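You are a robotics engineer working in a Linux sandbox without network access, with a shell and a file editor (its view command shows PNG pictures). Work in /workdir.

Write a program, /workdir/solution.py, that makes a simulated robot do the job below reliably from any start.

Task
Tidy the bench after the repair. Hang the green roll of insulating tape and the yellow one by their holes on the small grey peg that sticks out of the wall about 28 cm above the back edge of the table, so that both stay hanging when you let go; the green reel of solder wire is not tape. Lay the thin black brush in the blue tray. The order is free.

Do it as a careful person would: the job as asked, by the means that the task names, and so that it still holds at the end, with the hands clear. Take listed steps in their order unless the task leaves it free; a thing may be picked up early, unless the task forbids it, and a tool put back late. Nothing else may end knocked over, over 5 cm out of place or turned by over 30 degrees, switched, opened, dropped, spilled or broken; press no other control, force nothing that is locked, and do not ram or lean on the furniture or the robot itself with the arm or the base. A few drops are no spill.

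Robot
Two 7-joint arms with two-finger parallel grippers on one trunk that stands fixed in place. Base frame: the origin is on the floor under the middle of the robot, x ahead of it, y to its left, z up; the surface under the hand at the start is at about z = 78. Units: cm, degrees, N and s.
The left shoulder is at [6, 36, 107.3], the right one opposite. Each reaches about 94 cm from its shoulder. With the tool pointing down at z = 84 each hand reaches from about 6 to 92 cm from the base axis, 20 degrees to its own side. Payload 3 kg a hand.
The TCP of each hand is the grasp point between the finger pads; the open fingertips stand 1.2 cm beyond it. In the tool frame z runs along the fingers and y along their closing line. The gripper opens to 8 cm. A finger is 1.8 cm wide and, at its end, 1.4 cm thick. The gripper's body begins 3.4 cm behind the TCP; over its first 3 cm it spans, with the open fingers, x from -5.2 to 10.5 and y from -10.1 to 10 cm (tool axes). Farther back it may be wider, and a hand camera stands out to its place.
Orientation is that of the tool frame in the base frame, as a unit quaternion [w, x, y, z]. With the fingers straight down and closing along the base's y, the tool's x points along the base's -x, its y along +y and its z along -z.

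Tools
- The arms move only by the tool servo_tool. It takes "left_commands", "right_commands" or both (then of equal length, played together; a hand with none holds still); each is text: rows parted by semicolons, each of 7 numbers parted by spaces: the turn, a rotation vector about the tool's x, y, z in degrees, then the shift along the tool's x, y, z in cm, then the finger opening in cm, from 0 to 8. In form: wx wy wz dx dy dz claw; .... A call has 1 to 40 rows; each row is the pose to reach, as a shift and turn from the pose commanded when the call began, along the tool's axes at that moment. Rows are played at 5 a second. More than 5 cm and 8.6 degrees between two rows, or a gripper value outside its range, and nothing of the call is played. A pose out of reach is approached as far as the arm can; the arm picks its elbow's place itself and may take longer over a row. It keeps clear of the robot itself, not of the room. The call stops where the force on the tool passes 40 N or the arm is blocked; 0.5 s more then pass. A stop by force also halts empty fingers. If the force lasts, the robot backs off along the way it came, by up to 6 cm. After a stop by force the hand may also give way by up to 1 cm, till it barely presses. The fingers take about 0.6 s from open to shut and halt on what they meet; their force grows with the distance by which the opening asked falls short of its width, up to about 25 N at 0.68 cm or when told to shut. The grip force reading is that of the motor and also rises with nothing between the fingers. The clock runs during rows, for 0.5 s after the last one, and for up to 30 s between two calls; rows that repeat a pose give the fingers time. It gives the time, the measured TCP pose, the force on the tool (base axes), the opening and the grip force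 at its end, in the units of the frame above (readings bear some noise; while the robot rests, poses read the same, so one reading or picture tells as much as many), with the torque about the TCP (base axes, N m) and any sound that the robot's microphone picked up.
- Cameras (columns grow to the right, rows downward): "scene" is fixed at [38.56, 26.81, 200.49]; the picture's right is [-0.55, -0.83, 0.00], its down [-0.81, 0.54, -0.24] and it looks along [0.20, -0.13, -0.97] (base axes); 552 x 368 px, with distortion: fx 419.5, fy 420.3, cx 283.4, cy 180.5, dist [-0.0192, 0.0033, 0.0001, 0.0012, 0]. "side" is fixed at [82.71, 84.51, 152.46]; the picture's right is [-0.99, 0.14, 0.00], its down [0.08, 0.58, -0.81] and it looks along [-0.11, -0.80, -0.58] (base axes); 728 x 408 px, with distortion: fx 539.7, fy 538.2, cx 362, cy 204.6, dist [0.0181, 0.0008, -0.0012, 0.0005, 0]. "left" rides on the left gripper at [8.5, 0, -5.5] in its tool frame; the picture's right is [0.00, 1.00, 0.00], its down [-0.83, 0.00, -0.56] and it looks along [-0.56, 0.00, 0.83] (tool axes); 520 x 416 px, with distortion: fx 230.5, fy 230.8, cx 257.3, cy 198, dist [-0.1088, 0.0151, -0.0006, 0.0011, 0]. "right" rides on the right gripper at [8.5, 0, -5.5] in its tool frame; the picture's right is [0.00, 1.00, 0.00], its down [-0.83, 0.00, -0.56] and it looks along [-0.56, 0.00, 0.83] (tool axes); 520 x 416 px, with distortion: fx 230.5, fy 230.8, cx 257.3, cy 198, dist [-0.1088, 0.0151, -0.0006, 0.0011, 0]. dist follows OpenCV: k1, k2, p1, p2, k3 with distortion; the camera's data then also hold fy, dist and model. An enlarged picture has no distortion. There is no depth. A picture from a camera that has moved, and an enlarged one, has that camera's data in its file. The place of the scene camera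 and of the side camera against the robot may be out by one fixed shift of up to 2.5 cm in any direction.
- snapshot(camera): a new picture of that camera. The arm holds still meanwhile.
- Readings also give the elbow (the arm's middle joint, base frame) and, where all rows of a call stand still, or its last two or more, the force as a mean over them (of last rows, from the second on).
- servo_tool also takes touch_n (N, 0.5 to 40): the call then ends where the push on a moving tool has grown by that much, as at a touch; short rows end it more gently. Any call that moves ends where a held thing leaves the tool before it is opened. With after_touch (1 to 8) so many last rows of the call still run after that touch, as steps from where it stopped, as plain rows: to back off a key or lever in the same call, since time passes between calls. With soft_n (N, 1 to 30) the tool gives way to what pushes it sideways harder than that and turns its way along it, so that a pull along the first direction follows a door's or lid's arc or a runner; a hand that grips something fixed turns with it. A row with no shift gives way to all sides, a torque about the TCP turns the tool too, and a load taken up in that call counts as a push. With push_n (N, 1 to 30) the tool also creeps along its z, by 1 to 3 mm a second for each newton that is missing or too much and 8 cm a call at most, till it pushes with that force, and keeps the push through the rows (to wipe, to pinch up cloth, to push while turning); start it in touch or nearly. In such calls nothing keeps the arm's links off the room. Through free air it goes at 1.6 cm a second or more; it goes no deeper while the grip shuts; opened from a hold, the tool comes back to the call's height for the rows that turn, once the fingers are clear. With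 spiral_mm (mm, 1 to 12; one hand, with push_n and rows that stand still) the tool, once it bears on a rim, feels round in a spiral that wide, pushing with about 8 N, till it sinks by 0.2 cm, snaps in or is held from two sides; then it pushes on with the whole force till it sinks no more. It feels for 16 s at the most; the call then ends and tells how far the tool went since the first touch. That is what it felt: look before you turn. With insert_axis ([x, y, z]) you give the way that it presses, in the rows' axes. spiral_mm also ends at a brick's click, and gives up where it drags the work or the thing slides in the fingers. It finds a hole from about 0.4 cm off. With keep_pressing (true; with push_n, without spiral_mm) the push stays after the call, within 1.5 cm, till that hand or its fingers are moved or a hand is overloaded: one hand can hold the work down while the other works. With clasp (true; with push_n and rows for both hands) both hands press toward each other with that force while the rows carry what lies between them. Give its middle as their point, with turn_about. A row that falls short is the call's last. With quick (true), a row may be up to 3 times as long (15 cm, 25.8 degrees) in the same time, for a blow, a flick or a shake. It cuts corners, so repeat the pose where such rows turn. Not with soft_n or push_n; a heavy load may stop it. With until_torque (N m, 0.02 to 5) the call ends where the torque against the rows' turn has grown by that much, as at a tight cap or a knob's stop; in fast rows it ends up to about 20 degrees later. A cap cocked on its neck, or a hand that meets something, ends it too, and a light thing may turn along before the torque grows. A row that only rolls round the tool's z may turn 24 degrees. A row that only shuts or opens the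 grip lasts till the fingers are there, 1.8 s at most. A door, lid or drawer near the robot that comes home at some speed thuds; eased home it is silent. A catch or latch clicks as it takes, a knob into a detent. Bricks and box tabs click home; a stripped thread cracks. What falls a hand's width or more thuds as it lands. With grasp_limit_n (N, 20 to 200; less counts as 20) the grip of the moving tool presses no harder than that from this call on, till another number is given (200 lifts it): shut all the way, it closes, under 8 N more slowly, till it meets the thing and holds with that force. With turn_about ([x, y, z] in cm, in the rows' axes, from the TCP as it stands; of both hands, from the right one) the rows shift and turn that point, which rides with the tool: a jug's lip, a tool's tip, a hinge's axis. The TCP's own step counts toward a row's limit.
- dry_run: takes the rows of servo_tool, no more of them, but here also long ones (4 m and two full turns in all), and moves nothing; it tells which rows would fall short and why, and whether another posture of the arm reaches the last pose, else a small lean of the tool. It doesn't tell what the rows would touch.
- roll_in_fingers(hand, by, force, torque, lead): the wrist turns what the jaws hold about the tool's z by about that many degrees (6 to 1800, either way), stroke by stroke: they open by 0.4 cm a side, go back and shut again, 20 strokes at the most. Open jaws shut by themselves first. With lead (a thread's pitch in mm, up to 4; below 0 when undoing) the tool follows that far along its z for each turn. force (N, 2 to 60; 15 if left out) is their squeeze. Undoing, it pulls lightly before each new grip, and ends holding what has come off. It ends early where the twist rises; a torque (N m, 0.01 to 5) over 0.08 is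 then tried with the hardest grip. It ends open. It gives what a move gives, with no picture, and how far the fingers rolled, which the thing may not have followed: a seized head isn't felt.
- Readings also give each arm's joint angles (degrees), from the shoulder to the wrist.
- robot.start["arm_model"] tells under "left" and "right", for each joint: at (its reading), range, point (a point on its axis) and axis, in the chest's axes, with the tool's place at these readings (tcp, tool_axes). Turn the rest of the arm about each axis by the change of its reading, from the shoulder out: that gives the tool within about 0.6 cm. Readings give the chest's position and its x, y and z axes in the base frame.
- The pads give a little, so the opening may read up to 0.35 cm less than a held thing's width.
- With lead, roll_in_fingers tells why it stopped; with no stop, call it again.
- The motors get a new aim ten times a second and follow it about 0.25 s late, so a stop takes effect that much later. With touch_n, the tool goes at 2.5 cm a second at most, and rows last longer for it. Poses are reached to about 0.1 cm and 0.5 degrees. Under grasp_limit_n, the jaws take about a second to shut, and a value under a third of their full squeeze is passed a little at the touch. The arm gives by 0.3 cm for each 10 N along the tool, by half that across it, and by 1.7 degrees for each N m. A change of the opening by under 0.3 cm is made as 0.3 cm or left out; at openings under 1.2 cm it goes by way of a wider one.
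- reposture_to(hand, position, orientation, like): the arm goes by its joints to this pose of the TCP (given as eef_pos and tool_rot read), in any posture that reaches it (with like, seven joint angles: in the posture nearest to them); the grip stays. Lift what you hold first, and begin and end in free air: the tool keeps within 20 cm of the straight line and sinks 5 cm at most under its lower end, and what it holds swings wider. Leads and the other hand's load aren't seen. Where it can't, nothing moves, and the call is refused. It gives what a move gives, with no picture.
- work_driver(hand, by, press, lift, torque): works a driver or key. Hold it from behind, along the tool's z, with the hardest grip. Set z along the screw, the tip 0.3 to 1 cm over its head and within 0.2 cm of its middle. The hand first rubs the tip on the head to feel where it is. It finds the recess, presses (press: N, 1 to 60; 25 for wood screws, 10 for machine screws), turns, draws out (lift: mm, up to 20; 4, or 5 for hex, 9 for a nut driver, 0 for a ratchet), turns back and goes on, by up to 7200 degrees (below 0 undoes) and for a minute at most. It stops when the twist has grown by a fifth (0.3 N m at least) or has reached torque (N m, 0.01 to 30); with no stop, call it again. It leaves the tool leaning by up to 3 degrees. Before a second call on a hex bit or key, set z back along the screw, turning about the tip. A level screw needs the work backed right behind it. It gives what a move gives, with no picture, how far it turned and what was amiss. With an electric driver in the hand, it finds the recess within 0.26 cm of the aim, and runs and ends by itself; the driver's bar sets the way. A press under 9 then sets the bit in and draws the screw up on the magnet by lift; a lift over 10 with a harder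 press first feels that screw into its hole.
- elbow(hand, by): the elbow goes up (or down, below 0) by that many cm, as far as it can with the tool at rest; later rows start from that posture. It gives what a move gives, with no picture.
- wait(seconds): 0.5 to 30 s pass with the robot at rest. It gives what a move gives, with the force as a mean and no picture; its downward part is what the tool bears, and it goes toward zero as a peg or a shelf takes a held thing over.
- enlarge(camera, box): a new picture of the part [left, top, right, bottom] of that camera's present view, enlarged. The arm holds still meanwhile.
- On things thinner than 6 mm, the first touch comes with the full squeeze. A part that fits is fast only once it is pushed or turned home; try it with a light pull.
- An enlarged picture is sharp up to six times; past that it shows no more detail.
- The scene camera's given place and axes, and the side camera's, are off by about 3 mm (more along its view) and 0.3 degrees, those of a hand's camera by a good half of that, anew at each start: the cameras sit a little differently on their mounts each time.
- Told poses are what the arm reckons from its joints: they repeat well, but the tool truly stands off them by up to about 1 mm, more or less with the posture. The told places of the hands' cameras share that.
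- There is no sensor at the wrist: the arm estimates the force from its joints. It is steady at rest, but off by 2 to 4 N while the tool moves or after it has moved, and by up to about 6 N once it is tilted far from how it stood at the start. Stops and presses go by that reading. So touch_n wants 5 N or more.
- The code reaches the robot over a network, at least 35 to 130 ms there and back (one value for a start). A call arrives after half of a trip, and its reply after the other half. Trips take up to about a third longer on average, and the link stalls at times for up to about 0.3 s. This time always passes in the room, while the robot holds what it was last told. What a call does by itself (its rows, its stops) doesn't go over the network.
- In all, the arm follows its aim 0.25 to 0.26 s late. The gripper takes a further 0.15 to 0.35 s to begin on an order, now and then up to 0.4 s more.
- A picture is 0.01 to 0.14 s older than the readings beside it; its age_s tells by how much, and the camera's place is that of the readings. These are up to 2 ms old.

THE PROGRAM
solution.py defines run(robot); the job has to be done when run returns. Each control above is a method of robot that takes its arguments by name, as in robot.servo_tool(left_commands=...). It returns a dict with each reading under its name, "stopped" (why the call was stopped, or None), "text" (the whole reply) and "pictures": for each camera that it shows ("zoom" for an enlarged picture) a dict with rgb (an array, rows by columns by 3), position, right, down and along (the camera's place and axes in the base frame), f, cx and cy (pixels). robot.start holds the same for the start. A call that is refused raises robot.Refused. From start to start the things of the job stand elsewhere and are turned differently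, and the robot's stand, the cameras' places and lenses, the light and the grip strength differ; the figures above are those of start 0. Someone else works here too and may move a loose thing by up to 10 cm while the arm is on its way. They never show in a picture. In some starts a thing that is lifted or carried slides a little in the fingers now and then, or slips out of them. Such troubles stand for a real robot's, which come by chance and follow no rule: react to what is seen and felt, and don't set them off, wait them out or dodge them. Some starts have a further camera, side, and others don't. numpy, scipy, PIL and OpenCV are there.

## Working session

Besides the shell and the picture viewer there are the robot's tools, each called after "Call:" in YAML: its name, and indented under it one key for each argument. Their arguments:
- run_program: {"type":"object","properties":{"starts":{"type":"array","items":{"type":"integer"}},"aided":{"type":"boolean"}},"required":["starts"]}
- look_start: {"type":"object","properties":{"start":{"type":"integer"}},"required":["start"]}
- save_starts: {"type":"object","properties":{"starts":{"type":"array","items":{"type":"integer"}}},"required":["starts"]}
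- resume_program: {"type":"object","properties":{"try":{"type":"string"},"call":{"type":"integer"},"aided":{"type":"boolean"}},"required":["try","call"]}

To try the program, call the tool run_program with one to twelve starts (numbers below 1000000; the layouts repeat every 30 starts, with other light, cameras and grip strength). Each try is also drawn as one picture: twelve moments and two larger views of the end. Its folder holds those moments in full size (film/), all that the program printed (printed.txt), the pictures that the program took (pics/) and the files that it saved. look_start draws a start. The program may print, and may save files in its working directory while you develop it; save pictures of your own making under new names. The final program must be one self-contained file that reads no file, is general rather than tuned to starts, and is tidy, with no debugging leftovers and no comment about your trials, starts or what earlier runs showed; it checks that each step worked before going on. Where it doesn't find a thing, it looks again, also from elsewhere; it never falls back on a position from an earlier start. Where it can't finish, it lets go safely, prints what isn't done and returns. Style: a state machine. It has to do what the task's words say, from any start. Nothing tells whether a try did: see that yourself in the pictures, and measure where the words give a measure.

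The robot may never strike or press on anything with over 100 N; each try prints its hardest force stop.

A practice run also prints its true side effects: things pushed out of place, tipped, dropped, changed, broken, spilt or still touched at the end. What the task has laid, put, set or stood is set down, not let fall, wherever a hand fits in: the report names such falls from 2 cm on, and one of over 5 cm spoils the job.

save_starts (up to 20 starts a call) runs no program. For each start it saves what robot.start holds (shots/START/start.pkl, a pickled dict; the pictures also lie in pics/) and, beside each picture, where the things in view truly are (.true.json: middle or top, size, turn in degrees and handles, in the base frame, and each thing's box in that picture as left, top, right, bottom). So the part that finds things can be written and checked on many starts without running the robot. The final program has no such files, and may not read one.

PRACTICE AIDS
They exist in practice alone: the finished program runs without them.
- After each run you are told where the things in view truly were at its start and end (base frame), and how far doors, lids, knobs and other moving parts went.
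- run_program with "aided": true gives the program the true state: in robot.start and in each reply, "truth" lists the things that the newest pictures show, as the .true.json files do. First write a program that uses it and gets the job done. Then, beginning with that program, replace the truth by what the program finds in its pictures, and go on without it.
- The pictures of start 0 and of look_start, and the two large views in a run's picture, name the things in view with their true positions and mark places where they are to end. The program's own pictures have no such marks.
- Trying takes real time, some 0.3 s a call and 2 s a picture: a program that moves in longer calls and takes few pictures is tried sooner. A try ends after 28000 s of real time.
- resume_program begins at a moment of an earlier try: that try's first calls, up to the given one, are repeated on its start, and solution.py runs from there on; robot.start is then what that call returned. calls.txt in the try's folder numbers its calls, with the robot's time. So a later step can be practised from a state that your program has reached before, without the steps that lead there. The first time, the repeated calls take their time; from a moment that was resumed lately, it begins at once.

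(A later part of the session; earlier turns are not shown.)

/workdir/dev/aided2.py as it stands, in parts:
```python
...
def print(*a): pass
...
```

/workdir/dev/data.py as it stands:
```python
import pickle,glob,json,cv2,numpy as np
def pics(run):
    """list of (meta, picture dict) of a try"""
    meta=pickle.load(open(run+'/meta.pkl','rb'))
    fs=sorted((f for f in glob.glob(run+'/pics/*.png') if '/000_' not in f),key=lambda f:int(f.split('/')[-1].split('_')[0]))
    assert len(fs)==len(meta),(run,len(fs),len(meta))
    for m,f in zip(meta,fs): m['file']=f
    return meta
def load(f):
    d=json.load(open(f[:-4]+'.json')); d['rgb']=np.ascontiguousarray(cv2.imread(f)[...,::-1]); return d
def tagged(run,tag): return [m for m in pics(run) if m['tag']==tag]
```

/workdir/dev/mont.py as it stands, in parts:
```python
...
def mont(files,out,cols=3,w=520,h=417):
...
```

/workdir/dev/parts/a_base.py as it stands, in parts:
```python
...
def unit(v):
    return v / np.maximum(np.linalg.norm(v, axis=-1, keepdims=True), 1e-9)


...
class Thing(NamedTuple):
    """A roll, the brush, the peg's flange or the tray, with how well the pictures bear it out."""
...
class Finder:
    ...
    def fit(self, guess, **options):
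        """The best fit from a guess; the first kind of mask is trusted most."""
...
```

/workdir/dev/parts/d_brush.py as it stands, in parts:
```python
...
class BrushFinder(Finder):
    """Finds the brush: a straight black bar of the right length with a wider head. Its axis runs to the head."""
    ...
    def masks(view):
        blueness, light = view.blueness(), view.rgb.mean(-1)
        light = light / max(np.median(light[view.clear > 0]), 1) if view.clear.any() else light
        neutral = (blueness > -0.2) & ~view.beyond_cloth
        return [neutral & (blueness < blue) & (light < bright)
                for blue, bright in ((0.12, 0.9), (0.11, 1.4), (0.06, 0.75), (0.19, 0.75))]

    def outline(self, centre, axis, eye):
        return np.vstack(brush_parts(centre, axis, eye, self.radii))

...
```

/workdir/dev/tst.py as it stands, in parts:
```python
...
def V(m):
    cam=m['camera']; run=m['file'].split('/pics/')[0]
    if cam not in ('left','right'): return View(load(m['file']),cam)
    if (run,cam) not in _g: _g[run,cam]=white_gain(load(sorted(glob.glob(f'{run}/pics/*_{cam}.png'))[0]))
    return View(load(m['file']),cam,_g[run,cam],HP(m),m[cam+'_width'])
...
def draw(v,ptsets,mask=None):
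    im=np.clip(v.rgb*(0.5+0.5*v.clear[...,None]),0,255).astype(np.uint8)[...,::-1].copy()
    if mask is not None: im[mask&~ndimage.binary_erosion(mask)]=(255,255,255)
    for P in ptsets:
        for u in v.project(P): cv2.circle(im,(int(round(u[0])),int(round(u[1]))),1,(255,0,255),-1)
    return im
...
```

Call:
run_program:
  starts: [0,1,2,3,4,5,6,7]
  aided: true

```text
start 0: the program ran to its end; ended at 125 s after 85 calls; force stops 0; side effects: none; picture: runs/027_start0/film.png
truly, at the start (base frame, cm): insulating tape middle [74.5, 26.5, 78.9], turned -90.0 degrees; tape peg top [101.0, 35.0, 106.5], turned -90.0 degrees; insulating tape middle [66.5, 26.0, 78.9], turned -90.0 degrees; anti-static brush middle [36.5, 3.8, 78.7], turned -157.0 degrees; parts tray top [32.0, -27.0, 78.3], turned 0.0 degrees; yellow and red screwdriver middle [58.8, 0.7, 80.8], turned -75.0 degrees; remote exit key middle [61.5, -2.2, 79.7], slid to -0.0 (shut 0.0, open 0.1); remote channel down key middle [58.5, -2.3, 79.7], slid to -0.0 (shut 0.0, open 0.1); remote text key middle [57.3, -2.4, 79.7], slid to -0.0 (shut 0.0, open 0.1); remote number three key middle [56.0, -2.6, 79.7], slid to -0.0 (shut 0.0, open 0.1); remote right arrow key middle [62.8, -1.4, 79.7], slid to -0.0 (shut 0.0, open 0.1); remote play key middle [64.2, -1.9, 79.7], slid to -0.0 (shut 0.0, open 0.1); remote number six key middle [54.9, -2.7, 79.7], slid to -0.0 (shut 0.0, open 0.1); remote down arrow key middle [61.6, -0.5, 79.7], slid to -0.0 (shut 0.0, open 0.1); remote mute key middle [57.1, -0.9, 79.7], slid to -0.0 (shut 0.0, open 0.1); remote number nine key middle [53.8, -2.8, 79.7], slid to -0.0 (shut 0.0, open 0.1)
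truly, at the end (base frame, cm): insulating tape middle [74.5, 26.5, 78.9], turned -90.0 degrees; tape peg top [101.0, 35.0, 106.5], turned -90.0 degrees; insulating tape middle [66.5, 26.0, 78.9], turned -90.0 degrees; anti-static brush middle [36.9, -24.5, 79.1], turned -90.0 degrees; parts tray top [32.0, -27.0, 78.3], turned 0.0 degrees; heating plate dial middle [48.6, 37.3, 81.1], turned to 0.0 degrees (shut 0.0, open 270.0); heating plate middle [56.0, 43.5, 81.5], turned -90.0 degrees; soldering iron middle [62.4, -48.5, 82.1], turned 90.0 degrees; charger start key middle [47.3, -36.3, 79.7], slid to -0.0 (shut 0.0, open 0.2); cell tester slider middle [52.3, 29.3, 80.7], slid to -0.0 (shut 0.0, open 0.4); battery charger middle [53.5, -33.5, 79.9], turned -90.0 degrees; soldering iron lead middle [58.8, -42.6, 78.8]; cell tester middle [50.5, 26.5, 79.4], turned -90.0 degrees; soldering iron stand middle [60.8, -48.5, 80.8], turned 90.0 degrees; triple-a cell middle [57.8, 26.5, 78.9], turned -90.0 degrees; spare phone battery middle [50.0, -24.4, 78.2], turned -88.0 degrees
truly, parts that move: remote exit key slides from 0 (shut) to 1 (open) mm: -0 at the start, -0 to -0 on the way, -0 at the end; remote channel down key slides from 0 (shut) to 1 (open) mm: -0 at the start, -0 to -0 on the way, -0 at the end; remote text key slides from 0 (shut) to 1 (open) mm: -0 at the start, -0 to -0 on the way, -0 at the end; remote number three key slides from 0 (shut) to 1 (open) mm: -0 at the start, -0 to -0 on the way, -0 at the end; remote right arrow key slides from 0 (shut) to 1 (open) mm: -0 at the start, -0 to -0 on the way, -0 at the end; remote play key slides from 0 (shut) to 1 (open) mm: -0 at the start, -0 to -0 on the way, -0 at the end; remote number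 six key slides from 0 (shut) to 1 (open) mm: -0 at the start, -0 to -0 on the way, -0 at the end; remote down arrow key slides from 0 (shut) to 1 (open) mm: -0 at the start, -0 to -0 on the way, -0 at the end

start 1: the program did not end by itself; ended at 26898 s after 16062 calls; force stops 10, the hardest at 40 N; side effects: none; picture: runs/027_start1/film.png
truly, at the start (base frame, cm): insulating tape middle [74.5, 16.5, 78.9], turned -90.0 degrees; tape peg top [101.0, 25.0, 106.5], turned -90.0 degrees; insulating tape middle [66.5, 16.0, 78.9], turned -90.0 degrees; anti-static brush middle [32.0, 12.9, 78.7], turned -30.0 degrees; parts tray top [32.0, -37.0, 78.3], turned 0.0 degrees; yellow and red screwdriver middle [58.8, -9.3, 80.8], turned -75.0 degrees; remote list key middle [52.3, -9.8, 79.7], slid to -0.0 (shut 0.0, open 0.1); remote number seven key middle [53.4, -9.7, 79.7], slid to -0.0 (shut 0.0, open 0.1); remote number four key middle [54.6, -9.5, 79.7], slid to -0.0 (shut 0.0, open 0.1); remote number zero key middle [52.5, -11.4, 79.7], slid to -0.0 (shut 0.0, open 0.1); remote number eight key middle [53.6, -11.2, 79.7], slid to -0.0 (shut 0.0, open 0.1); remote number one key middle [55.7, -9.4, 79.7], slid to -0.0 (shut 0.0, open 0.1); remote number five key middle [54.7, -11.1, 79.7], slid to -0.0 (shut 0.0, open 0.1); remote number two key middle [55.9, -11.0, 79.7], slid to -0.0 (shut 0.0, open 0.1); remote last key middle [52.7, -13.0, 79.7], slid to -0.0 (shut 0.0, open 0.1); remote number nine key middle [53.8, -12.8, 79.7], slid to -0.0 (shut 0.0, open 0.1)
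truly, at the end (base frame, cm): insulating tape middle [74.5, 16.5, 78.9], turned -90.0 degrees; tape peg top [101.0, 25.0, 106.5], turned -90.0 degrees; insulating tape middle [66.5, 16.0, 78.9], turned -90.0 degrees; anti-static brush middle [30.4, 1.9, 78.7], turned -31.0 degrees; parts tray top [32.0, -37.0, 78.3], turned 0.0 degrees; white corner bracket middle [49.4, -3.6, 78.1], turned -90.0 degrees; cell tester middle [50.5, 16.5, 79.4], turned -90.0 degrees; phone battery middle [54.5, 2.6, 78.6], turned -125.0 degrees; ultrasonic bath lid middle [57.6, 65.0, 90.1], turned to -0.0 degrees (shut 0.0, open 105.0); heating plate middle [56.0, 33.5, 81.5], turned -90.0 degrees; remote last key middle [52.7, -13.0, 79.7], slid to -0.0 (shut 0.0, open 0.1); opened phone middle [55.7, 1.9, 78.6], turned -125.0 degrees; remote battery cover middle [53.5, -11.3, 78.1], slid to 0.0 (shut 0.0, open 5.0); heating plate dial middle [48.6, 27.3, 81.1], turned to 0.0 degrees (shut 0.0, open 270.0); steel shield plate middle [56.7, 5.6, 78.0], turned -90.0 degrees; tweezers upper leg middle [56.9, -5.0, 78.4], turned to -0.0 degrees (shut 0.0, open 3.0)
truly, parts that move: remote list key slides from 0 (shut) to 1 (open) mm: -0 at the start, -0 to -0 on the way, -0 at the end; remote number seven key slides from 0 (shut) to 1 (open) mm: -0 at the start, -0 to -0 on the way, -0 at the end; remote number four key slides from 0 (shut) to 1 (open) mm: -0 at the start, -0 to -0 on the way, -0 at the end; remote number zero key slides from 0 (shut) to 1 (open) mm: -0 at the start, -0 to -0 on the way, -0 at the end; remote number eight key slides from 0 (shut) to 1 (open) mm: -0 at the start, -0 to -0 on the way, -0 at the end; remote number one key slides from 0 (shut) to 1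 (open) mm: -0 at the start, -0 to -0 on the way, -0 at the end; remote number five key slides from 0 (shut) to 1 (open) mm: -0 at the start, -0 to -0 on the way, -0 at the end; remote number two key slides from 0 (shut) to 1 (open) mm: -0 at the start, -0 to -0 on the way, -0 at the end
Setback with the brush: stopped in row 12 (left hand): the held thing left the tool.
Setback with the brush: stopped in row 8 (left hand): the held thing left the tool.
Setback with the brush: stopped in row 5 (left hand): the held thing left the tool.
Setback with the brush: stopped in row 11 (left hand): the held thing left the tool.

start 2: the simulator could not run this start; take another

start 3: the program ran to its end; ended at 329 s after 219 calls; force stops 0; side effects: none; picture: runs/027_start3/film.png
truly, at the start (base frame, cm): insulating tape middle [74.5, 21.5, 78.9], turned -90.0 degrees; tape peg top [101.0, 30.0, 106.5], turned -90.0 degrees; insulating tape middle [66.5, 21.0, 78.9], turned -90.0 degrees; anti-static brush middle [29.7, -8.5, 78.7], turned 19.0 degrees; parts tray top [32.0, -32.0, 78.3], turned 0.0 degrees; heating plate middle [56.0, 38.5, 81.5], turned -90.0 degrees; heating plate dial middle [48.6, 32.3, 81.1], turned to 0.0 degrees (shut 0.0, open 270.0); cell tester slider middle [52.3, 24.4, 80.7], slid to -0.0 (shut 0.0, open 0.4); yellow and red screwdriver middle [58.8, -4.3, 80.8], turned -75.0 degrees; remote number three key middle [56.0, -7.6, 79.7], slid to -0.0 (shut 0.0, open 0.1); remote channel down key middle [58.5, -7.2, 79.7], slid to -0.0 (shut 0.0, open 0.1); remote number six key middle [54.9, -7.7, 79.7], slid to -0.0 (shut 0.0, open 0.1); remote number nine key middle [53.8, -7.8, 79.7], slid to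 -0.0 (shut 0.0, open 0.1); remote exit key middle [61.5, -7.2, 79.7], slid to -0.0 (shut 0.0, open 0.1); remote last key middle [52.7, -8.0, 79.7], slid to -0.0 (shut 0.0, open 0.1); remote number two key middle [55.9, -6.0, 79.7], slid to -0.0 (shut 0.0, open 0.1)
truly, at the end (base frame, cm): insulating tape middle [74.5, 21.5, 78.9], turned -90.0 degrees; tape peg top [101.0, 30.0, 106.5], turned -90.0 degrees; insulating tape middle [66.5, 21.0, 78.9], turned -90.0 degrees; anti-static brush middle [37.5, -30.7, 79.1], turned -91.0 degrees; parts tray top [32.0, -32.0, 78.3], turned 0.0 degrees; heating plate middle [56.0, 38.5, 81.5], turned -90.0 degrees; heating plate dial middle [48.6, 32.3, 81.1], turned to 0.0 degrees (shut 0.0, open 270.0); charger start key middle [47.3, -41.3, 79.7], slid to -0.0 (shut 0.0, open 0.2); battery charger middle [53.5, -38.5, 79.9], turned -90.0 degrees; soldering iron middle [62.4, -53.5, 82.1], turned 90.0 degrees; soldering iron lead middle [58.8, -47.6, 78.8]; ultrasonic bath lid middle [57.6, 70.0, 90.1], turned to -0.0 degrees (shut 0.0, open 105.0); cell tester slider middle [52.3, 24.4, 80.7], slid to -0.0 (shut 0.0, open 0.4); spare phone battery middle [50.0, -29.4, 78.2], turned -88.0 degrees; green circuit board middle [49.5, 55.5, 78.1], turned -10.0 degrees; polishing sponge middle [33.0, 50.0, 78.9]
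truly, parts that move: heating plate dial turns from 0 (shut) to 270 (open) degrees: 0 at the start, 0 to 0 on the way, 0 at the end; cell tester slider slides from 0 (shut) to 4 (open) mm: -0 at the start, -0 to -0 on the way, -0 at the end; remote number three key slides from 0 (shut) to 1 (open) mm: -0 at the start, -0 to -0 on the way, -0 at the end; remote channel down key slides from 0 (shut) to 1 (open) mm: -0 at the start, -0 to -0 on the way, -0 at the end; remote number six key slides from 0 (shut) to 1 (open) mm: -0 at the start, -0 to -0 on the way, -0 at the end; remote number nine key slides from 0 (shut) to 1 (open) mm: -0 at the start, -0 to -0 on the way, -0 at the end; remote exit key slides from 0 (shut) to 1 (open) mm: -0 at the start, -0 to -0 on the way, -0 at the end; remote last key slides from 0 (shut) to 1 (open) mm: -0 at the start, -0 to -0 on the way, -0 at the end
Setback with the brush: it is not seen to lie where it did.
Setback with the brush: it is not seen to lie where it did.

start 4: the simulator could not run this start; take another

start 5: the program ran to its end; ended at 119 s after 85 calls; force stops 0; side effects: none; picture: runs/027_start5/film.png
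truly, at the start (base frame, cm): insulating tape middle [74.5, 26.5, 78.9], turned -90.0 degrees; tape peg top [101.0, 35.0, 106.5], turned -90.0 degrees; insulating tape middle [66.5, 26.0, 78.9], turned -90.0 degrees; anti-static brush middle [28.7, -1.6, 78.7], turned -100.0 degrees; parts tray top [32.0, -27.0, 78.3], turned 0.0 degrees; heating plate dial middle [48.6, 37.3, 81.1], turned to 0.0 degrees (shut 0.0, open 270.0); cell tester slider middle [52.3, 29.4, 80.7], slid to -0.0 (shut 0.0, open 0.4); heating plate middle [56.0, 43.5, 81.5], turned -90.0 degrees; cell tester middle [50.5, 26.5, 79.4], turned -90.0 degrees; triple-a cell middle [57.8, 26.5, 78.9], turned -90.0 degrees; triple-a cell middle [59.5, 26.5, 78.9], turned -90.0 degrees; triple-a cell middle [61.2, 26.5, 78.9], turned -90.0 degrees; cell dish middle [59.5, 26.5, 78.7], turned -90.0 degrees; remote last key middle [52.7, -3.0, 79.7], slid to -0.0 (shut 0.0, open 0.1); remote number zero key middle [52.5, -1.4, 79.7], slid to -0.0 (shut 0.0, open 0.1); remote list key middle [52.3, 0.2, 79.7], slid to -0.0 (shut 0.0, open 0.1)
truly, at the end (base frame, cm): insulating tape middle [74.5, 26.5, 78.9], turned -90.0 degrees; tape peg top [101.0, 35.0, 106.5], turned -90.0 degrees; insulating tape middle [66.5, 26.0, 78.9], turned -90.0 degrees; anti-static brush middle [37.6, -26.8, 79.1], turned 90.0 degrees; parts tray top [32.0, -27.0, 78.3], turned 0.0 degrees; heating plate middle [56.0, 43.5, 81.5], turned -90.0 degrees; soldering iron middle [62.4, -48.5, 82.1], turned 90.0 degrees; charger start key middle [47.3, -36.3, 79.7], slid to -0.0 (shut 0.0, open 0.2); cell tester slider middle [52.3, 29.4, 80.7], slid to -0.0 (shut 0.0, open 0.4); battery charger middle [53.5, -33.5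, 79.9], turned -90.0 degrees; soldering iron lead middle [58.8, -42.6, 78.8]; cell tester middle [50.5, 26.5, 79.4], turned -90.0 degrees; soldering iron stand middle [60.9, -48.5, 80.8], turned 90.0 degrees; triple-a cell middle [57.8, 26.5, 78.9], turned -90.0 degrees; spare phone battery middle [50.0, -24.4, 78.2], turned -88.0 degrees; triple-a cell middle [59.5, 26.5, 78.9], turned -90.0 degrees
truly, parts that move: heating plate dial turns from 0 (shut) to 270 (open) degrees: 0 at the start, 0 to 0 on the way, 0 at the end; cell tester slider slides from 0 (shut) to 4 (open) mm: -0 at the start, -0 to -0 on the way, -0 at the end; remote last key slides from 0 (shut) to 1 (open) mm: -0 at the start, -0 to -0 on the way, -0 at the end; remote number zero key slides from 0 (shut) to 1 (open) mm: -0 at the start, -0 to -0 on the way, -0 at the end; remote list key slides from 0 (shut) to 1 (open) mm: -0 at the start, -0 to -0 on the way, -0 at the end; remote number nine key slides from 0 (shut) to 1 (open) mm: -0 at the start, -0 to -0 on the way, -0 at the end; remote number eight key slides from 0 (shut) to 1 (open) mm: -0 at the start, -0 to -0 on the way, -0 at the end; charger start key slides from 0 (shut) to 2 (open) mm: -0 at the start, -0 to -0 on the way, -0 at the end

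start 6: the program ran to its end; ended at 134 s after 86 calls; force stops 1, the hardest at 40 N; side effects: none; picture: runs/027_start6/film.png
truly, at the start (base frame, cm): insulating tape middle [74.5, 21.5, 78.9], turned -90.0 degrees; tape peg top [101.0, 30.0, 106.5], turned -90.0 degrees; insulating tape middle [66.5, 21.0, 78.9], turned -90.0 degrees; anti-static brush middle [35.7, 12.8, 78.7], turned 115.0 degrees; parts tray top [32.0, -32.0, 78.3], turned 0.0 degrees; heating plate dial middle [48.6, 32.3, 81.1], turned to 0.0 degrees (shut 0.0, open 270.0); heating plate middle [56.0, 38.5, 81.5], turned -90.0 degrees; cell tester slider middle [52.3, 24.3, 80.7], slid to -0.0 (shut 0.0, open 0.4); remote list key middle [52.3, -4.8, 79.7], slid to -0.0 (shut 0.0, open 0.1); remote number zero key middle [52.5, -6.4, 79.7], slid to -0.0 (shut 0.0, open 0.1); remote number seven key middle [53.4, -4.7, 79.7], slid to -0.0 (shut 0.0, open 0.1); remote number eight key middle [53.6, -6.2, 79.7], slid to -0.0 (shut 0.0, open 0.1); remote last key middle [52.7, -8.0, 79.7], slid to -0.0 (shut 0.0, open 0.1); remote number nine key middle [53.8, -7.8, 79.7], slid to -0.0 (shut 0.0, open 0.1); yellow and red screwdriver middle [58.8, -4.3, 80.8], turned -75.0 degrees; cell tester middle [50.5, 21.5, 79.4], turned -90.0 degrees
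truly, at the end (base frame, cm): insulating tape middle [74.5, 21.5, 78.9], turned -90.0 degrees; tape peg top [101.0, 30.0, 106.5], turned -90.0 degrees; insulating tape middle [66.5, 21.0, 78.9], turned -90.0 degrees; anti-static brush middle [37.1, -29.3, 79.1], turned 90.0 degrees; parts tray top [32.0, -32.0, 78.3], turned 0.0 degrees; heating plate middle [56.0, 38.5, 81.5], turned -90.0 degrees; heating plate dial middle [48.6, 32.3, 81.1], turned to 0.0 degrees (shut 0.0, open 270.0); charger start key middle [47.3, -41.3, 79.7], slid to -0.0 (shut 0.0, open 0.2); battery charger middle [53.5, -38.5, 79.9], turned -90.0 degrees; soldering iron middle [62.4, -53.5, 82.1], turned 90.0 degrees; soldering iron lead middle [58.8, -47.6, 78.8]; cell tester slider middle [52.3, 24.3, 80.7], slid to -0.0 (shut 0.0, open 0.4); ultrasonic bath lid middle [57.6, 70.0, 90.1], turned to -0.0 degrees (shut 0.0, open 105.0); spare phone battery middle [50.0, -29.4, 78.2], turned -88.0 degrees; green circuit board middle [49.5, 55.5, 78.1], turned -10.0 degrees; polishing sponge middle [33.0, 50.0, 78.9]
truly, parts that move: heating plate dial turns from 0 (shut) to 270 (open) degrees: 0 at the start, 0 to 0 on the way, 0 at the end; cell tester slider slides from 0 (shut) to 4 (open) mm: -0 at the start, -0 to -0 on the way, -0 at the end; remote list key slides from 0 (shut) to 1 (open) mm: -0 at the start, -0 to -0 on the way, -0 at the end; remote number zero key slides from 0 (shut) to 1 (open) mm: -0 at the start, -0 to -0 on the way, -0 at the end; remote number seven key slides from 0 (shut) to 1 (open) mm: -0 at the start, -0 to -0 on the way, -0 at the end; remote number eight key slides from 0 (shut) to 1 (open) mm: -0 at the start, -0 to -0 on the way, -0 at the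 end; remote last key slides from 0 (shut) to 1 (open) mm: -0 at the start, -0 to -0 on the way, -0 at the end; remote number nine key slides from 0 (shut) to 1 (open) mm: -0 at the start, -0 to -0 on the way, -0 at the end

start 7: the program ran to its end; ended at 261 s after 176 calls; force stops 0; side effects: none; picture: runs/027_start7/film.png
truly, at the start (base frame, cm): insulating tape middle [74.6, 17.4, 78.9], turned -82.0 degrees; tape peg top [101.0, 25.0, 106.5], turned -90.0 degrees; insulating tape middle [66.5, 16.0, 78.9], turned -90.0 degrees; anti-static brush middle [26.4, 12.1, 78.7], turned -178.0 degrees; parts tray top [32.0, -37.0, 78.3], turned 0.0 degrees; heating plate middle [56.0, 33.5, 81.5], turned -90.0 degrees; heating plate dial middle [48.6, 27.3, 81.1], turned to 0.0 degrees (shut 0.0, open 270.0); cell tester slider middle [52.3, 19.3, 80.7], slid to -0.0 (shut 0.0, open 0.4); ultrasonic bath lid middle [57.6, 65.0, 90.1], turned to -0.0 degrees (shut 0.0, open 105.0); press crank middle [81.5, 49.9, 90.2], turned to 0.0 degrees (shut 0.0, open 1440.0); spray bottle trigger middle [92.5, 40.6, 100.5], turned to -0.0 degrees (shut 0.0, open 20.0); yellow and red screwdriver middle [58.8, -9.3, 80.8], turned -75.0 degrees; cell tester middle [50.5, 16.5, 79.4], turned -90.0 degrees; triple-a cell middle [57.8, 16.5, 78.9], turned -90.0 degrees; green circuit board middle [49.5, 50.5, 78.1], turned -10.0 degrees; triple-a cell middle [59.5, 16.5, 78.9], turned -90.0 degrees
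truly, at the end (base frame, cm): insulating tape middle [74.6, 17.4, 78.9], turned -82.0 degrees; tape peg top [101.0, 25.0, 106.5], turned -90.0 degrees; insulating tape middle [66.5, 16.0, 78.9], turned -90.0 degrees; anti-static brush middle [37.4, -36.5, 79.1], turned 90.0 degrees; parts tray top [32.0, -37.0, 78.3], turned 0.0 degrees; ultrasonic bath lid middle [57.6, 65.0, 90.1], turned to -0.0 degrees (shut 0.0, open 105.0); heating plate middle [56.0, 33.5, 81.5], turned -90.0 degrees; charger start key middle [47.3, -46.3, 79.7], slid to -0.0 (shut 0.0, open 0.2); battery charger middle [53.5, -43.5, 79.9], turned -90.0 degrees; spare phone battery middle [50.0, -34.4, 78.2], turned -88.0 degrees; green circuit board middle [49.5, 50.5, 78.1], turned -10.0 degrees; soldering iron middle [62.4, -58.5, 82.1], turned 90.0 degrees; polishing sponge middle [33.0, 45.0, 78.9]; soldering iron lead middle [58.8, -52.6, 78.8]; spare phone battery middle [32.0, -42.0, 78.6], turned 2.0 degrees; parts tray middle [32.0, -37.0, 80.0], turned 0.0 degrees
truly, parts that move: heating plate dial turns from 0 (shut) to 270 (open) degrees: 0 at the start, 0 to 0 on the way, 0 at the end; cell tester slider slides from 0 (shut) to 4 (open) mm: -0 at the start, -0 to -0 on the way, -0 at the end; ultrasonic bath lid turns from 0 (shut) to 105 (open) degrees: -0 at the start, -0 to -0 on the way, -0 at the end; press crank turns from 0 (shut) to 1440 (open) degrees: 0 at the start, 0 to 0 on the way, 0 at the end; spray bottle trigger turns from 0 (shut) to 20 (open) degrees: -0 at the start, -0 to -0 on the way, -0 at the end; ultrasonic bath start key slides from 0 (shut) to 2 (open) mm: -0 at the start, -0 to -0 on the way, -0 at the end; remote number three key slides from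 0 (shut) to 1 (open) mm: -0 at the start, -0 to -0 on the way, -0 at the end; charger start key slides from 0 (shut) to 2 (open) mm: -0 at the start, -0 to -0 on the way, -0 at the end
Setback with the brush: it is not seen to lie where it did.
```

```bash
cd /workdir; ls -d runs/027*; du -sh runs/027*; df -h /workdir | tail -1; for s in 1 2 4; do echo == $s; [ -f runs/027_start$s/log.txt ] && { grep -c "^INJECT " runs/027_start$s/log.txt; grep -c INJECTED runs/027_start$s/log.txt; grep "^STATE" runs/027_start$s/log.txt | sort | uniq -c; }; done; for s in 0 3 5 6 7; do echo == $s; sed -n '/INJECTED/,$p' runs/027_start$s/log.txt | grep -E "^STATE (grip|free|change|pass|lay)|found|plan|SETBACK|RESULT|  see" | cut -c1-110; done; grep -n "stopped" runs/027_start6/log.txt | cut -c1-250; grep -n INJECT runs/027_start6/log.txt
```

```text
runs/027_start0
runs/027_start1
runs/027_start2
runs/027_start3
runs/027_start4
runs/027_start5
runs/027_start6
runs/027_start7
18M	runs/027_start0
1.9G	runs/027_start1
2.4G	runs/027_start2
36M	runs/027_start3
2.3G	runs/027_start4
19M	runs/027_start5
18M	runs/027_start6
27M	runs/027_start7
/dev/vda        252G   12G   70G  15% /
== 1
419
0
    420 STATE find_brush the brush
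    420 STATE find_tray the brush
      1 STATE next_task 
    419 STATE next_task the brush
      4 STATE recover the brush
== 2
436
0
    437 STATE find_brush the brush
    437 STATE find_tray the brush
      1 STATE next_task 
    436 STATE next_task the brush
      1 STATE recover the brush
== 4
464
0
    464 STATE find_brush the brush
    465 STATE find_tray the brush
      1 STATE next_task 
    464 STATE next_task the brush
      2 STATE recover the brush
== 0
   found [26.46 -9.58 78.8 ] [-1.  0.  0.] 0.97
STATE grip_brush the brush
   plan [25.96 -9.57 79.4 ] yaw 0 z [-0.  0. -1.] 2.2 cost 0.57
   see [26.56 -9.62 78.84] [-1.  0. -0.] 0.92 tool [-0.59 -0.17  9.49]
   see [26.61 -9.57 78.87] [-1. -0. -0.] 0.23 tool [-0.58  0.1   0.52]
STATE lay_brush the brush
   see [26.53 -9.75 83.89] [-1.    0.01  0.01] 0.26 tool [-0.58 -0.08  0.59]
   plan [ 37.05 -25.1   79.65] yaw 90 z [ 0.  0. -1.] 1.9 cost 0.34
RESULT [(True, 0), (True, 0), (True, 0)]
== 3
   found [ 20.04 -23.59  78.8 ] [ 0.01 -1.    0.  ] 0.9
STATE grip_brush the brush
STATE change_hands the brush
STATE grip_brush the brush
   plan [ 19.98 -17.09  79.4 ] yaw -90 z [ 0. -0. -1.] 3.6 cost 1.9
   see [ 20.14 -23.36  78.84] [ 0.01 -1.    0.  ] 0.89 tool [-6.25  0.03  9.55]
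   see [ 20.16 -23.51  78.85] [ 0.01 -1.    0.  ] 0.28 tool [-6.5   0.05  0.41]
STATE pass_brush the brush
   see [ 20.16 -24.3   84.02] [ 0.01 -1.   -0.01] 0.33 tool [-7.31  0.07  0.46]
   plan [29.7   5.62 79.35] yaw -60 z [ 0.  0. -1.] 3.6 cost 0.02
   found [ 3.296e+01 -3.000e-02  7.880e+01] [ 0.5  -0.87 -0.  ] 0.89
STATE grip_brush the brush
   plan [33.2  -0.46 79.4 ] yaw 120 z [-0.  0. -1.] 3.6 cost 0.27
   see [3.290e+01 5.000e-02 7.881e+01] [ 0.5  -0.87 -0.  ] 0.98 tool [-0.57 -0.07  9.57]
   see [35.44  0.94 78.8 ] [ 0.3  -0.96 -0.  ] 0.02 tool [-0.13 -2.6   1.83]
!! SETBACK GRIP_BRUSH it is not seen to lie where it did
   found [39.08 -6.2  78.8 ] [ 0.51 -0.86 -0.  ] 0.92
STATE grip_brush the brush
   plan [39.34 -6.63 79.4 ] yaw 120 z [-0.  0. -1.] 3.6 cost 0.24
   see [39.01 -6.12 78.8 ] [ 0.51 -0.86 -0.  ] 1.0 tool [-0.63  0.1   9.59]
   see [38.99 -6.07 78.92] [ 0.51 -0.86  0.  ] 0.97 tool [-0.61 -0.1   0.51]
STATE lay_brush the brush
   see [38.87 -6.15 83.87] [ 0.51 -0.86  0.01] 1.0 tool [-0.62  0.09  0.58]
   plan [ 37.2  -31.35  79.65] yaw 90 z [ 0.  0. -1.] 1.9 cost 0.84
RESULT [(True, 0), (True, 0), (True, 2)]
== 5
   found [25.67 -7.01 78.8 ] [ 0.82 -0.57  0.  ] 0.95
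STATE grip_brush the brush
   plan [26.08 -7.3  79.4 ] yaw -35 z [ 0. -0. -1.] 3.6 cost 0.6
   see [25.52 -6.97 78.8 ] [ 0.82 -0.57  0.  ] 0.92 tool [ 0.65 -0.06  9.56]
   see [25.47 -6.9  78.85] [ 0.82 -0.58  0.  ] 0.28 tool [0.75 0.07 0.61]
STATE lay_brush the brush
   see [25.46 -6.79 83.8 ] [ 0.82 -0.57  0.01] 0.53 tool [0.76 0.09 0.66]
   plan [ 37.35 -26.15  79.65] yaw 90 z [ 0.  0. -1.] 1.9 cost 0.88
RESULT [(True, 0), (True, 0), (True, 0)]
== 6
   found [19.53 -9.89 78.8 ] [-0.01  1.    0.  ] 0.93
STATE grip_brush the brush
   plan [19.53 -9.39 79.4 ] yaw 91 z [-0.  0. -1.] 3.6 cost 0.11
   see [19.33 -9.71 78.84] [-0.01  1.    0.  ] 0.95 tool [0.19 0.2  9.5 ]
   see [19.35 -9.8  78.84] [-0.02  1.    0.  ] 0.98 tool [0.52 0.05 0.61]
STATE lay_brush the brush
   see [19.2  -9.87 83.82] [-0.01  1.    0.04] 0.82 tool [0.55 0.12 0.63]
   plan [ 37.35 -28.65  79.65] yaw 90 z [ 0.  0. -1.] 1.9 cost 0.8
RESULT [(True, 0), (True, 0), (True, 0)]
== 7
   found [ 20.3  -23.97  78.8 ] [-0.01  1.   -0.  ] 0.97
STATE grip_brush the brush
STATE change_hands the brush
STATE grip_brush the brush
   plan [ 20.28 -21.67  79.4 ] yaw -89 z [ 0. -0. -1.] 3.6 cost 0.67
   see [ 19.97 -24.51  78.81] [-0.01  1.    0.  ] 0.98 tool [-2.72 -0.34  9.63]
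   see [ 20.03 -23.99  78.96] [-0.  1. -0.] 0.78 tool [-2.17  0.07  0.33]
STATE pass_brush the brush
   see [ 19.81 -24.57  84.02] [-0.01  1.   -0.01] 0.61 tool [-2.76 -0.11  0.47]
   plan [31.71  2.45 79.35] yaw -60 z [ 0.  0. -1.] 3.6 cost 0.02
   found [33.24  0.36 78.8 ] [-0.5   0.86  0.  ] 0.98
STATE grip_brush the brush
   plan [32.99  0.79 79.4 ] yaw 120 z [-0.  0. -1.] 3.6 cost 0.46
   see [32.89  0.48 78.81] [-0.5   0.86  0.  ] 0.98 tool [0.18 0.24 9.66]
   see [32.93  0.4  78.84] [-0.5   0.86  0.  ] 1.0 tool [ 0.34 -0.01  0.58]
STATE lay_brush the brush
   see [32.83  0.41 83.99] [-0.5   0.86  0.02] 1.0 tool [0.32 0.12 0.59]
   plan [ 37.3  -35.85  79.65] yaw 90 z [ 0.  0. -1.] 1.9 cost 0.88
RESULT [(True, 0), (True, 0), (True, 1)]
83:  #79 servo r 123.8 [37.36, -28.66, 79.83] w 0.87 [-39, 10, 40, 166, -43, 9, -46] F [-0.5, 0.0, 0.3] stopped in row 1 (right hand): the force on the tool passed its limit at 40 N (the readings are from after the stops so far: 1, the hardest at 40 
22:INJECT (19.5, 22, 91, 0.5)
41:INJECTED
```

```bash
cd /workdir; rm -rf runs/027_start1/pics runs/027_start2/pics runs/027_start4/pics; sed -n '41,200p' runs/027_start6/log.txt | cut -c1-330; cat > dev/t27f.py <<'E'
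exec(open('/workdir/dev/tst.py').read())
old={}
for f in sorted(glob.glob('/workdir/dev/parts_v2/*.py')): exec(compile(open(f).read(),f,'exec'),old)
ims=[]
for s,c,ax,idx in [(0,[26.56,-9.62,78.84],[-1,0,0],-1),(5,[25.52,-6.97,78.8],[.82,-.57,0],-1),(3,[20.14,-23.36,78.84],[.01,-1,0],None)]:
    ms=[m for m in pics(f'/workdir/runs/027_start{s}') if m['tag']=='grip_brush']
    m=ms[-1] if idx else [m for m in ms if m['camera']=='left'][-1]
    v=V(m); b=Thing(np.array(c),unit(np.array(ax,float)))
    F=BrushFinder([v]); n=F.fit(b,hold_z=2,hold_axis=1e4); O=old['BrushFinder']([v]); o=O.fit(b,hold_z=2,hold_axis=1e4)
    print(s,n,o)
    ims+=[draw(v,[F.outline(n.centre,n.axis,v.eye)],F.masks(v)[0]),draw(v,[],v.beyond_cloth)]
mont(ims[::2]+ims[1::2],'/workdir/view/m.png',3,520,416)
E
python dev/t27f.py
```

```text
INJECTED
STATE next_task the brush
  #40 servo l 72.5 [48.12, 41.39, 117.35] w 8.01 [-1, -24, -5, 129, -2, 76, -5] F [0.1, -0.5, 0.2] 
      truth 
STATE find_tray the brush
  #41 servo r 74.7 [32.55, -31.77, 103.04] w 8.01 [19, -45, -11, 162, -6, 72, 14] F [-0.5, -0.6, 0.6] 
      truth part[32.0, -32.0, 80.0]/0/0
  #43 servo r 76.7 [31.57, -31.83, 102.17] w 8.01 [20, -40, -12, 160, -4, 77, 13] F [-0.5, -0.8, -0.1] 
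  #45 servo r 78.1 [35.65, -36.93, 102.24] w 8.01 [16, -32, -17, 154, -8, 75, 6] F [-0.4, 0.1, 0.0] 
  #47 servo r 79.7 [39.12, -31.83, 102.17] w 8.01 [20, -24, -14, 148, -3, 73, 10] F [-0.6, -2.0, 1.1] 
  #49 servo r 81.2 [35.61, -26.82, 102.16] w 8.01 [24, -29, -8, 152, 1, 73, 17] F [0.4, -1.3, -0.4] 
  #51 servo r 82.6 [35.59, -31.88, 102.17] w 8.01 [21, -32, -14, 154, -4, 74, 12] F [1.0, 0.3, 0.3] 
   tray [ 32.15 -31.85  81.5 ] [1. 0. 0.] 0.9
STATE find_brush the brush
  #53 servo r 88.5 [33.37, 0.1, 103.08] w 8.01 [38, -10, 12, 134, 11, 63, 44] F [0.1, -2.5, 0.6] 
      truth 
  #56 servo r 91.2 [21.54, -9.88, 101.47] w 8.01 [42, -31, 6, 156, 22, 73, 37] F [1.0, -0.6, 0.9] 
      truth part[32.0, -32.0, 80.0]/0/0
  #58 servo r 92.6 [25.66, -14.98, 101.62] w 8.01 [37, -32, 1, 156, 15, 75, 31] F [-0.4, 0.1, 0.9] 
  #60 servo r 94.0 [29.03, -9.78, 101.46] w 8.01 [38, -20, 3, 147, 17, 72, 33] F [-1.3, -1.8, 0.7] 
  #62 servo r 95.3 [25.56, -4.97, 101.64] w 8.01 [41, -18, 8, 145, 21, 71, 38] F [0.7, -1.8, 1.1] 
  #64 servo r 96.6 [25.64, -9.89, 101.47] w 8.01 [39, -25, 5, 152, 20, 72, 34] F [0.6, 1.2, 0.8] 
   found [19.53 -9.89 78.8 ] [-0.01  1.    0.  ] 0.93
STATE grip_brush the brush
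   plan [19.53 -9.39 79.4 ] yaw 91 z [-0.  0. -1.] 3.6 cost 0.11
  #67 servo r 103.3 [19.4, -9.37, 94.47] w 3.57 [59, -34, 5, 172, 4, 42, -31] F [0.6, 0.6, 0.8] 
  #68 servo r 104.6 [19.6, -9.48, 88.34] w 3.57 [46, -22, 23, 174, 18, 28, -40] F [-0.8, -0.1, 1.1] 
   see [19.33 -9.71 78.84] [-0.01  1.    0.  ] 0.95 tool [0.19 0.2  9.5 ]
  #70 servo r 110.0 [19.39, -9.28, 79.45] w 3.57 [37, 6, 18, 171, -31, 4, -5] F [-1.1, 1.3, 1.2] 
   see [19.35 -9.8  78.84] [-0.02  1.    0.  ] 0.98 tool [0.52 0.05 0.61]
  #72 servo r 111.6 [19.38, -9.28, 79.45] w 0.87 [37, 6, 18, 171, -31, 4, -5] F [-1.3, 1.4, 1.6] 
      truth anti[19.3, -10.0, 78.7]/90/0
STATE lay_brush the brush
  #73 servo r 113.1 [19.31, -9.32, 84.46] w 0.87 [27, -13, 46, 173, 31, 18, -47] F [0.1, 0.7, -1.7] 
      truth anti[19.3, -10.0, 83.7]/91/0
   see [19.2  -9.87 83.82] [-0.01  1.    0.04] 0.82 tool [0.55 0.12 0.63]
   plan [ 37.35 -28.65  79.65] yaw 90 z [ 0.  0. -1.] 1.9 cost 0.8
  #76 servo r 117.2 [37.37, -28.67, 85.17] w 0.87 [-35, -13, 57, 169, 31, 21, -98] F [-1.4, 1.5, -0.6] 
      truth anti[37.4, -29.3, 84.4]/90/0
      truth anti[37.3, -29.3, 84.4]/90/0
  #78 servo r 122.8 [37.35, -28.64, 79.91] w 0.87 [-39, 9, 41, 166, -42, 9, -47] F [-0.1, 0.1, 0.6] 
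      truth anti[37.3, -29.3, 79.2]/90/0
  #79 servo r 123.8 [37.36, -28.66, 79.83] w 0.87 [-39, 10, 40, 166, -43, 9, -46] F [-0.5, 0.0, 0.3] stopped in row 1 (right hand): the force on the tool passed its limit at 40 N (the readings are from after the stops so far: 1, the hardest at 40 N
      truth anti[37.3, -29.3, 79.1]/90/0
  #80 servo r 124.8 [37.36, -28.66, 79.83] w 1.89 [-39, 10, 40, 166, -43, 9, -46] F [-0.6, 0.1, 0.1]  stops so far: 1, the hardest at 40 N
      truth anti[37.0, -29.3, 79.1]/90/0
  #81 servo r 126.5 [37.38, -28.69, 85.15] w 1.89 [-40, -15, 64, 168, 37, 22, -102] F [-1.4, 0.1, -1.3]  stops so far: 1, the hardest at 40 N
      truth anti[37.1, -29.3, 79.1]/90/0
STATE check_brush the brush
  #82 servo r 129.9 [35.59, -31.9, 102.23] w 8.01 [-51, -51, 52, 152, 33, 86, -26] F [1.3, -0.3, -1.6]  stops so far: 1, the hardest at 40 N
STATE next_task the brush
STATE finish the brush
  #85 servo l 131.8 [47.99, 41.37, 117.26] w 8.01 [-1, -25, -5, 129, -2, 76, -5] F [-0.6, -0.6, 1.8]  stops so far: 1, the hardest at 40 N
  #86 servo r 134.0 [48.01, -41.37, 117.26] w 8.01 [-66, -38, 45, 127, 26, 83, -31] F [-0.4, 0.3, -1.0]  stops so far: 1, the hardest at 40 N
      truth 
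RESULT [(True, 0), (True, 0), (True, 0)]
0 Thing(centre=array([26.6 , -9.57, 78.9 ]), axis=array([-1., -0.,  0.]), score=np.float64(0.2310057196046892)) Thing(centre=array([26.6 , -9.57, 78.9 ]), axis=array([-1., -0.,  0.]), score=np.float64(0.2310057196046892))
5 Thing(centre=array([25.46, -6.9 , 78.85]), axis=array([ 0.82, -0.58, -0.  ]), score=np.float64(0.28435001232624063)) Thing(centre=array([25.46, -6.9 , 78.85]), axis=array([ 0.82, -0.58, -0.  ]), score=np.float64(0.28435001232624063))
3 Thing(centre=array([ 20.16, -23.29,  78.9 ]), axis=array([ 0., -1., -0.]), score=np.float64(0.3105534236829818)) Thing(centre=array([ 20.16, -23.29,  78.89]), axis=array([ 0., -1., -0.]), score=np.float64(0.3105534236829818))
```

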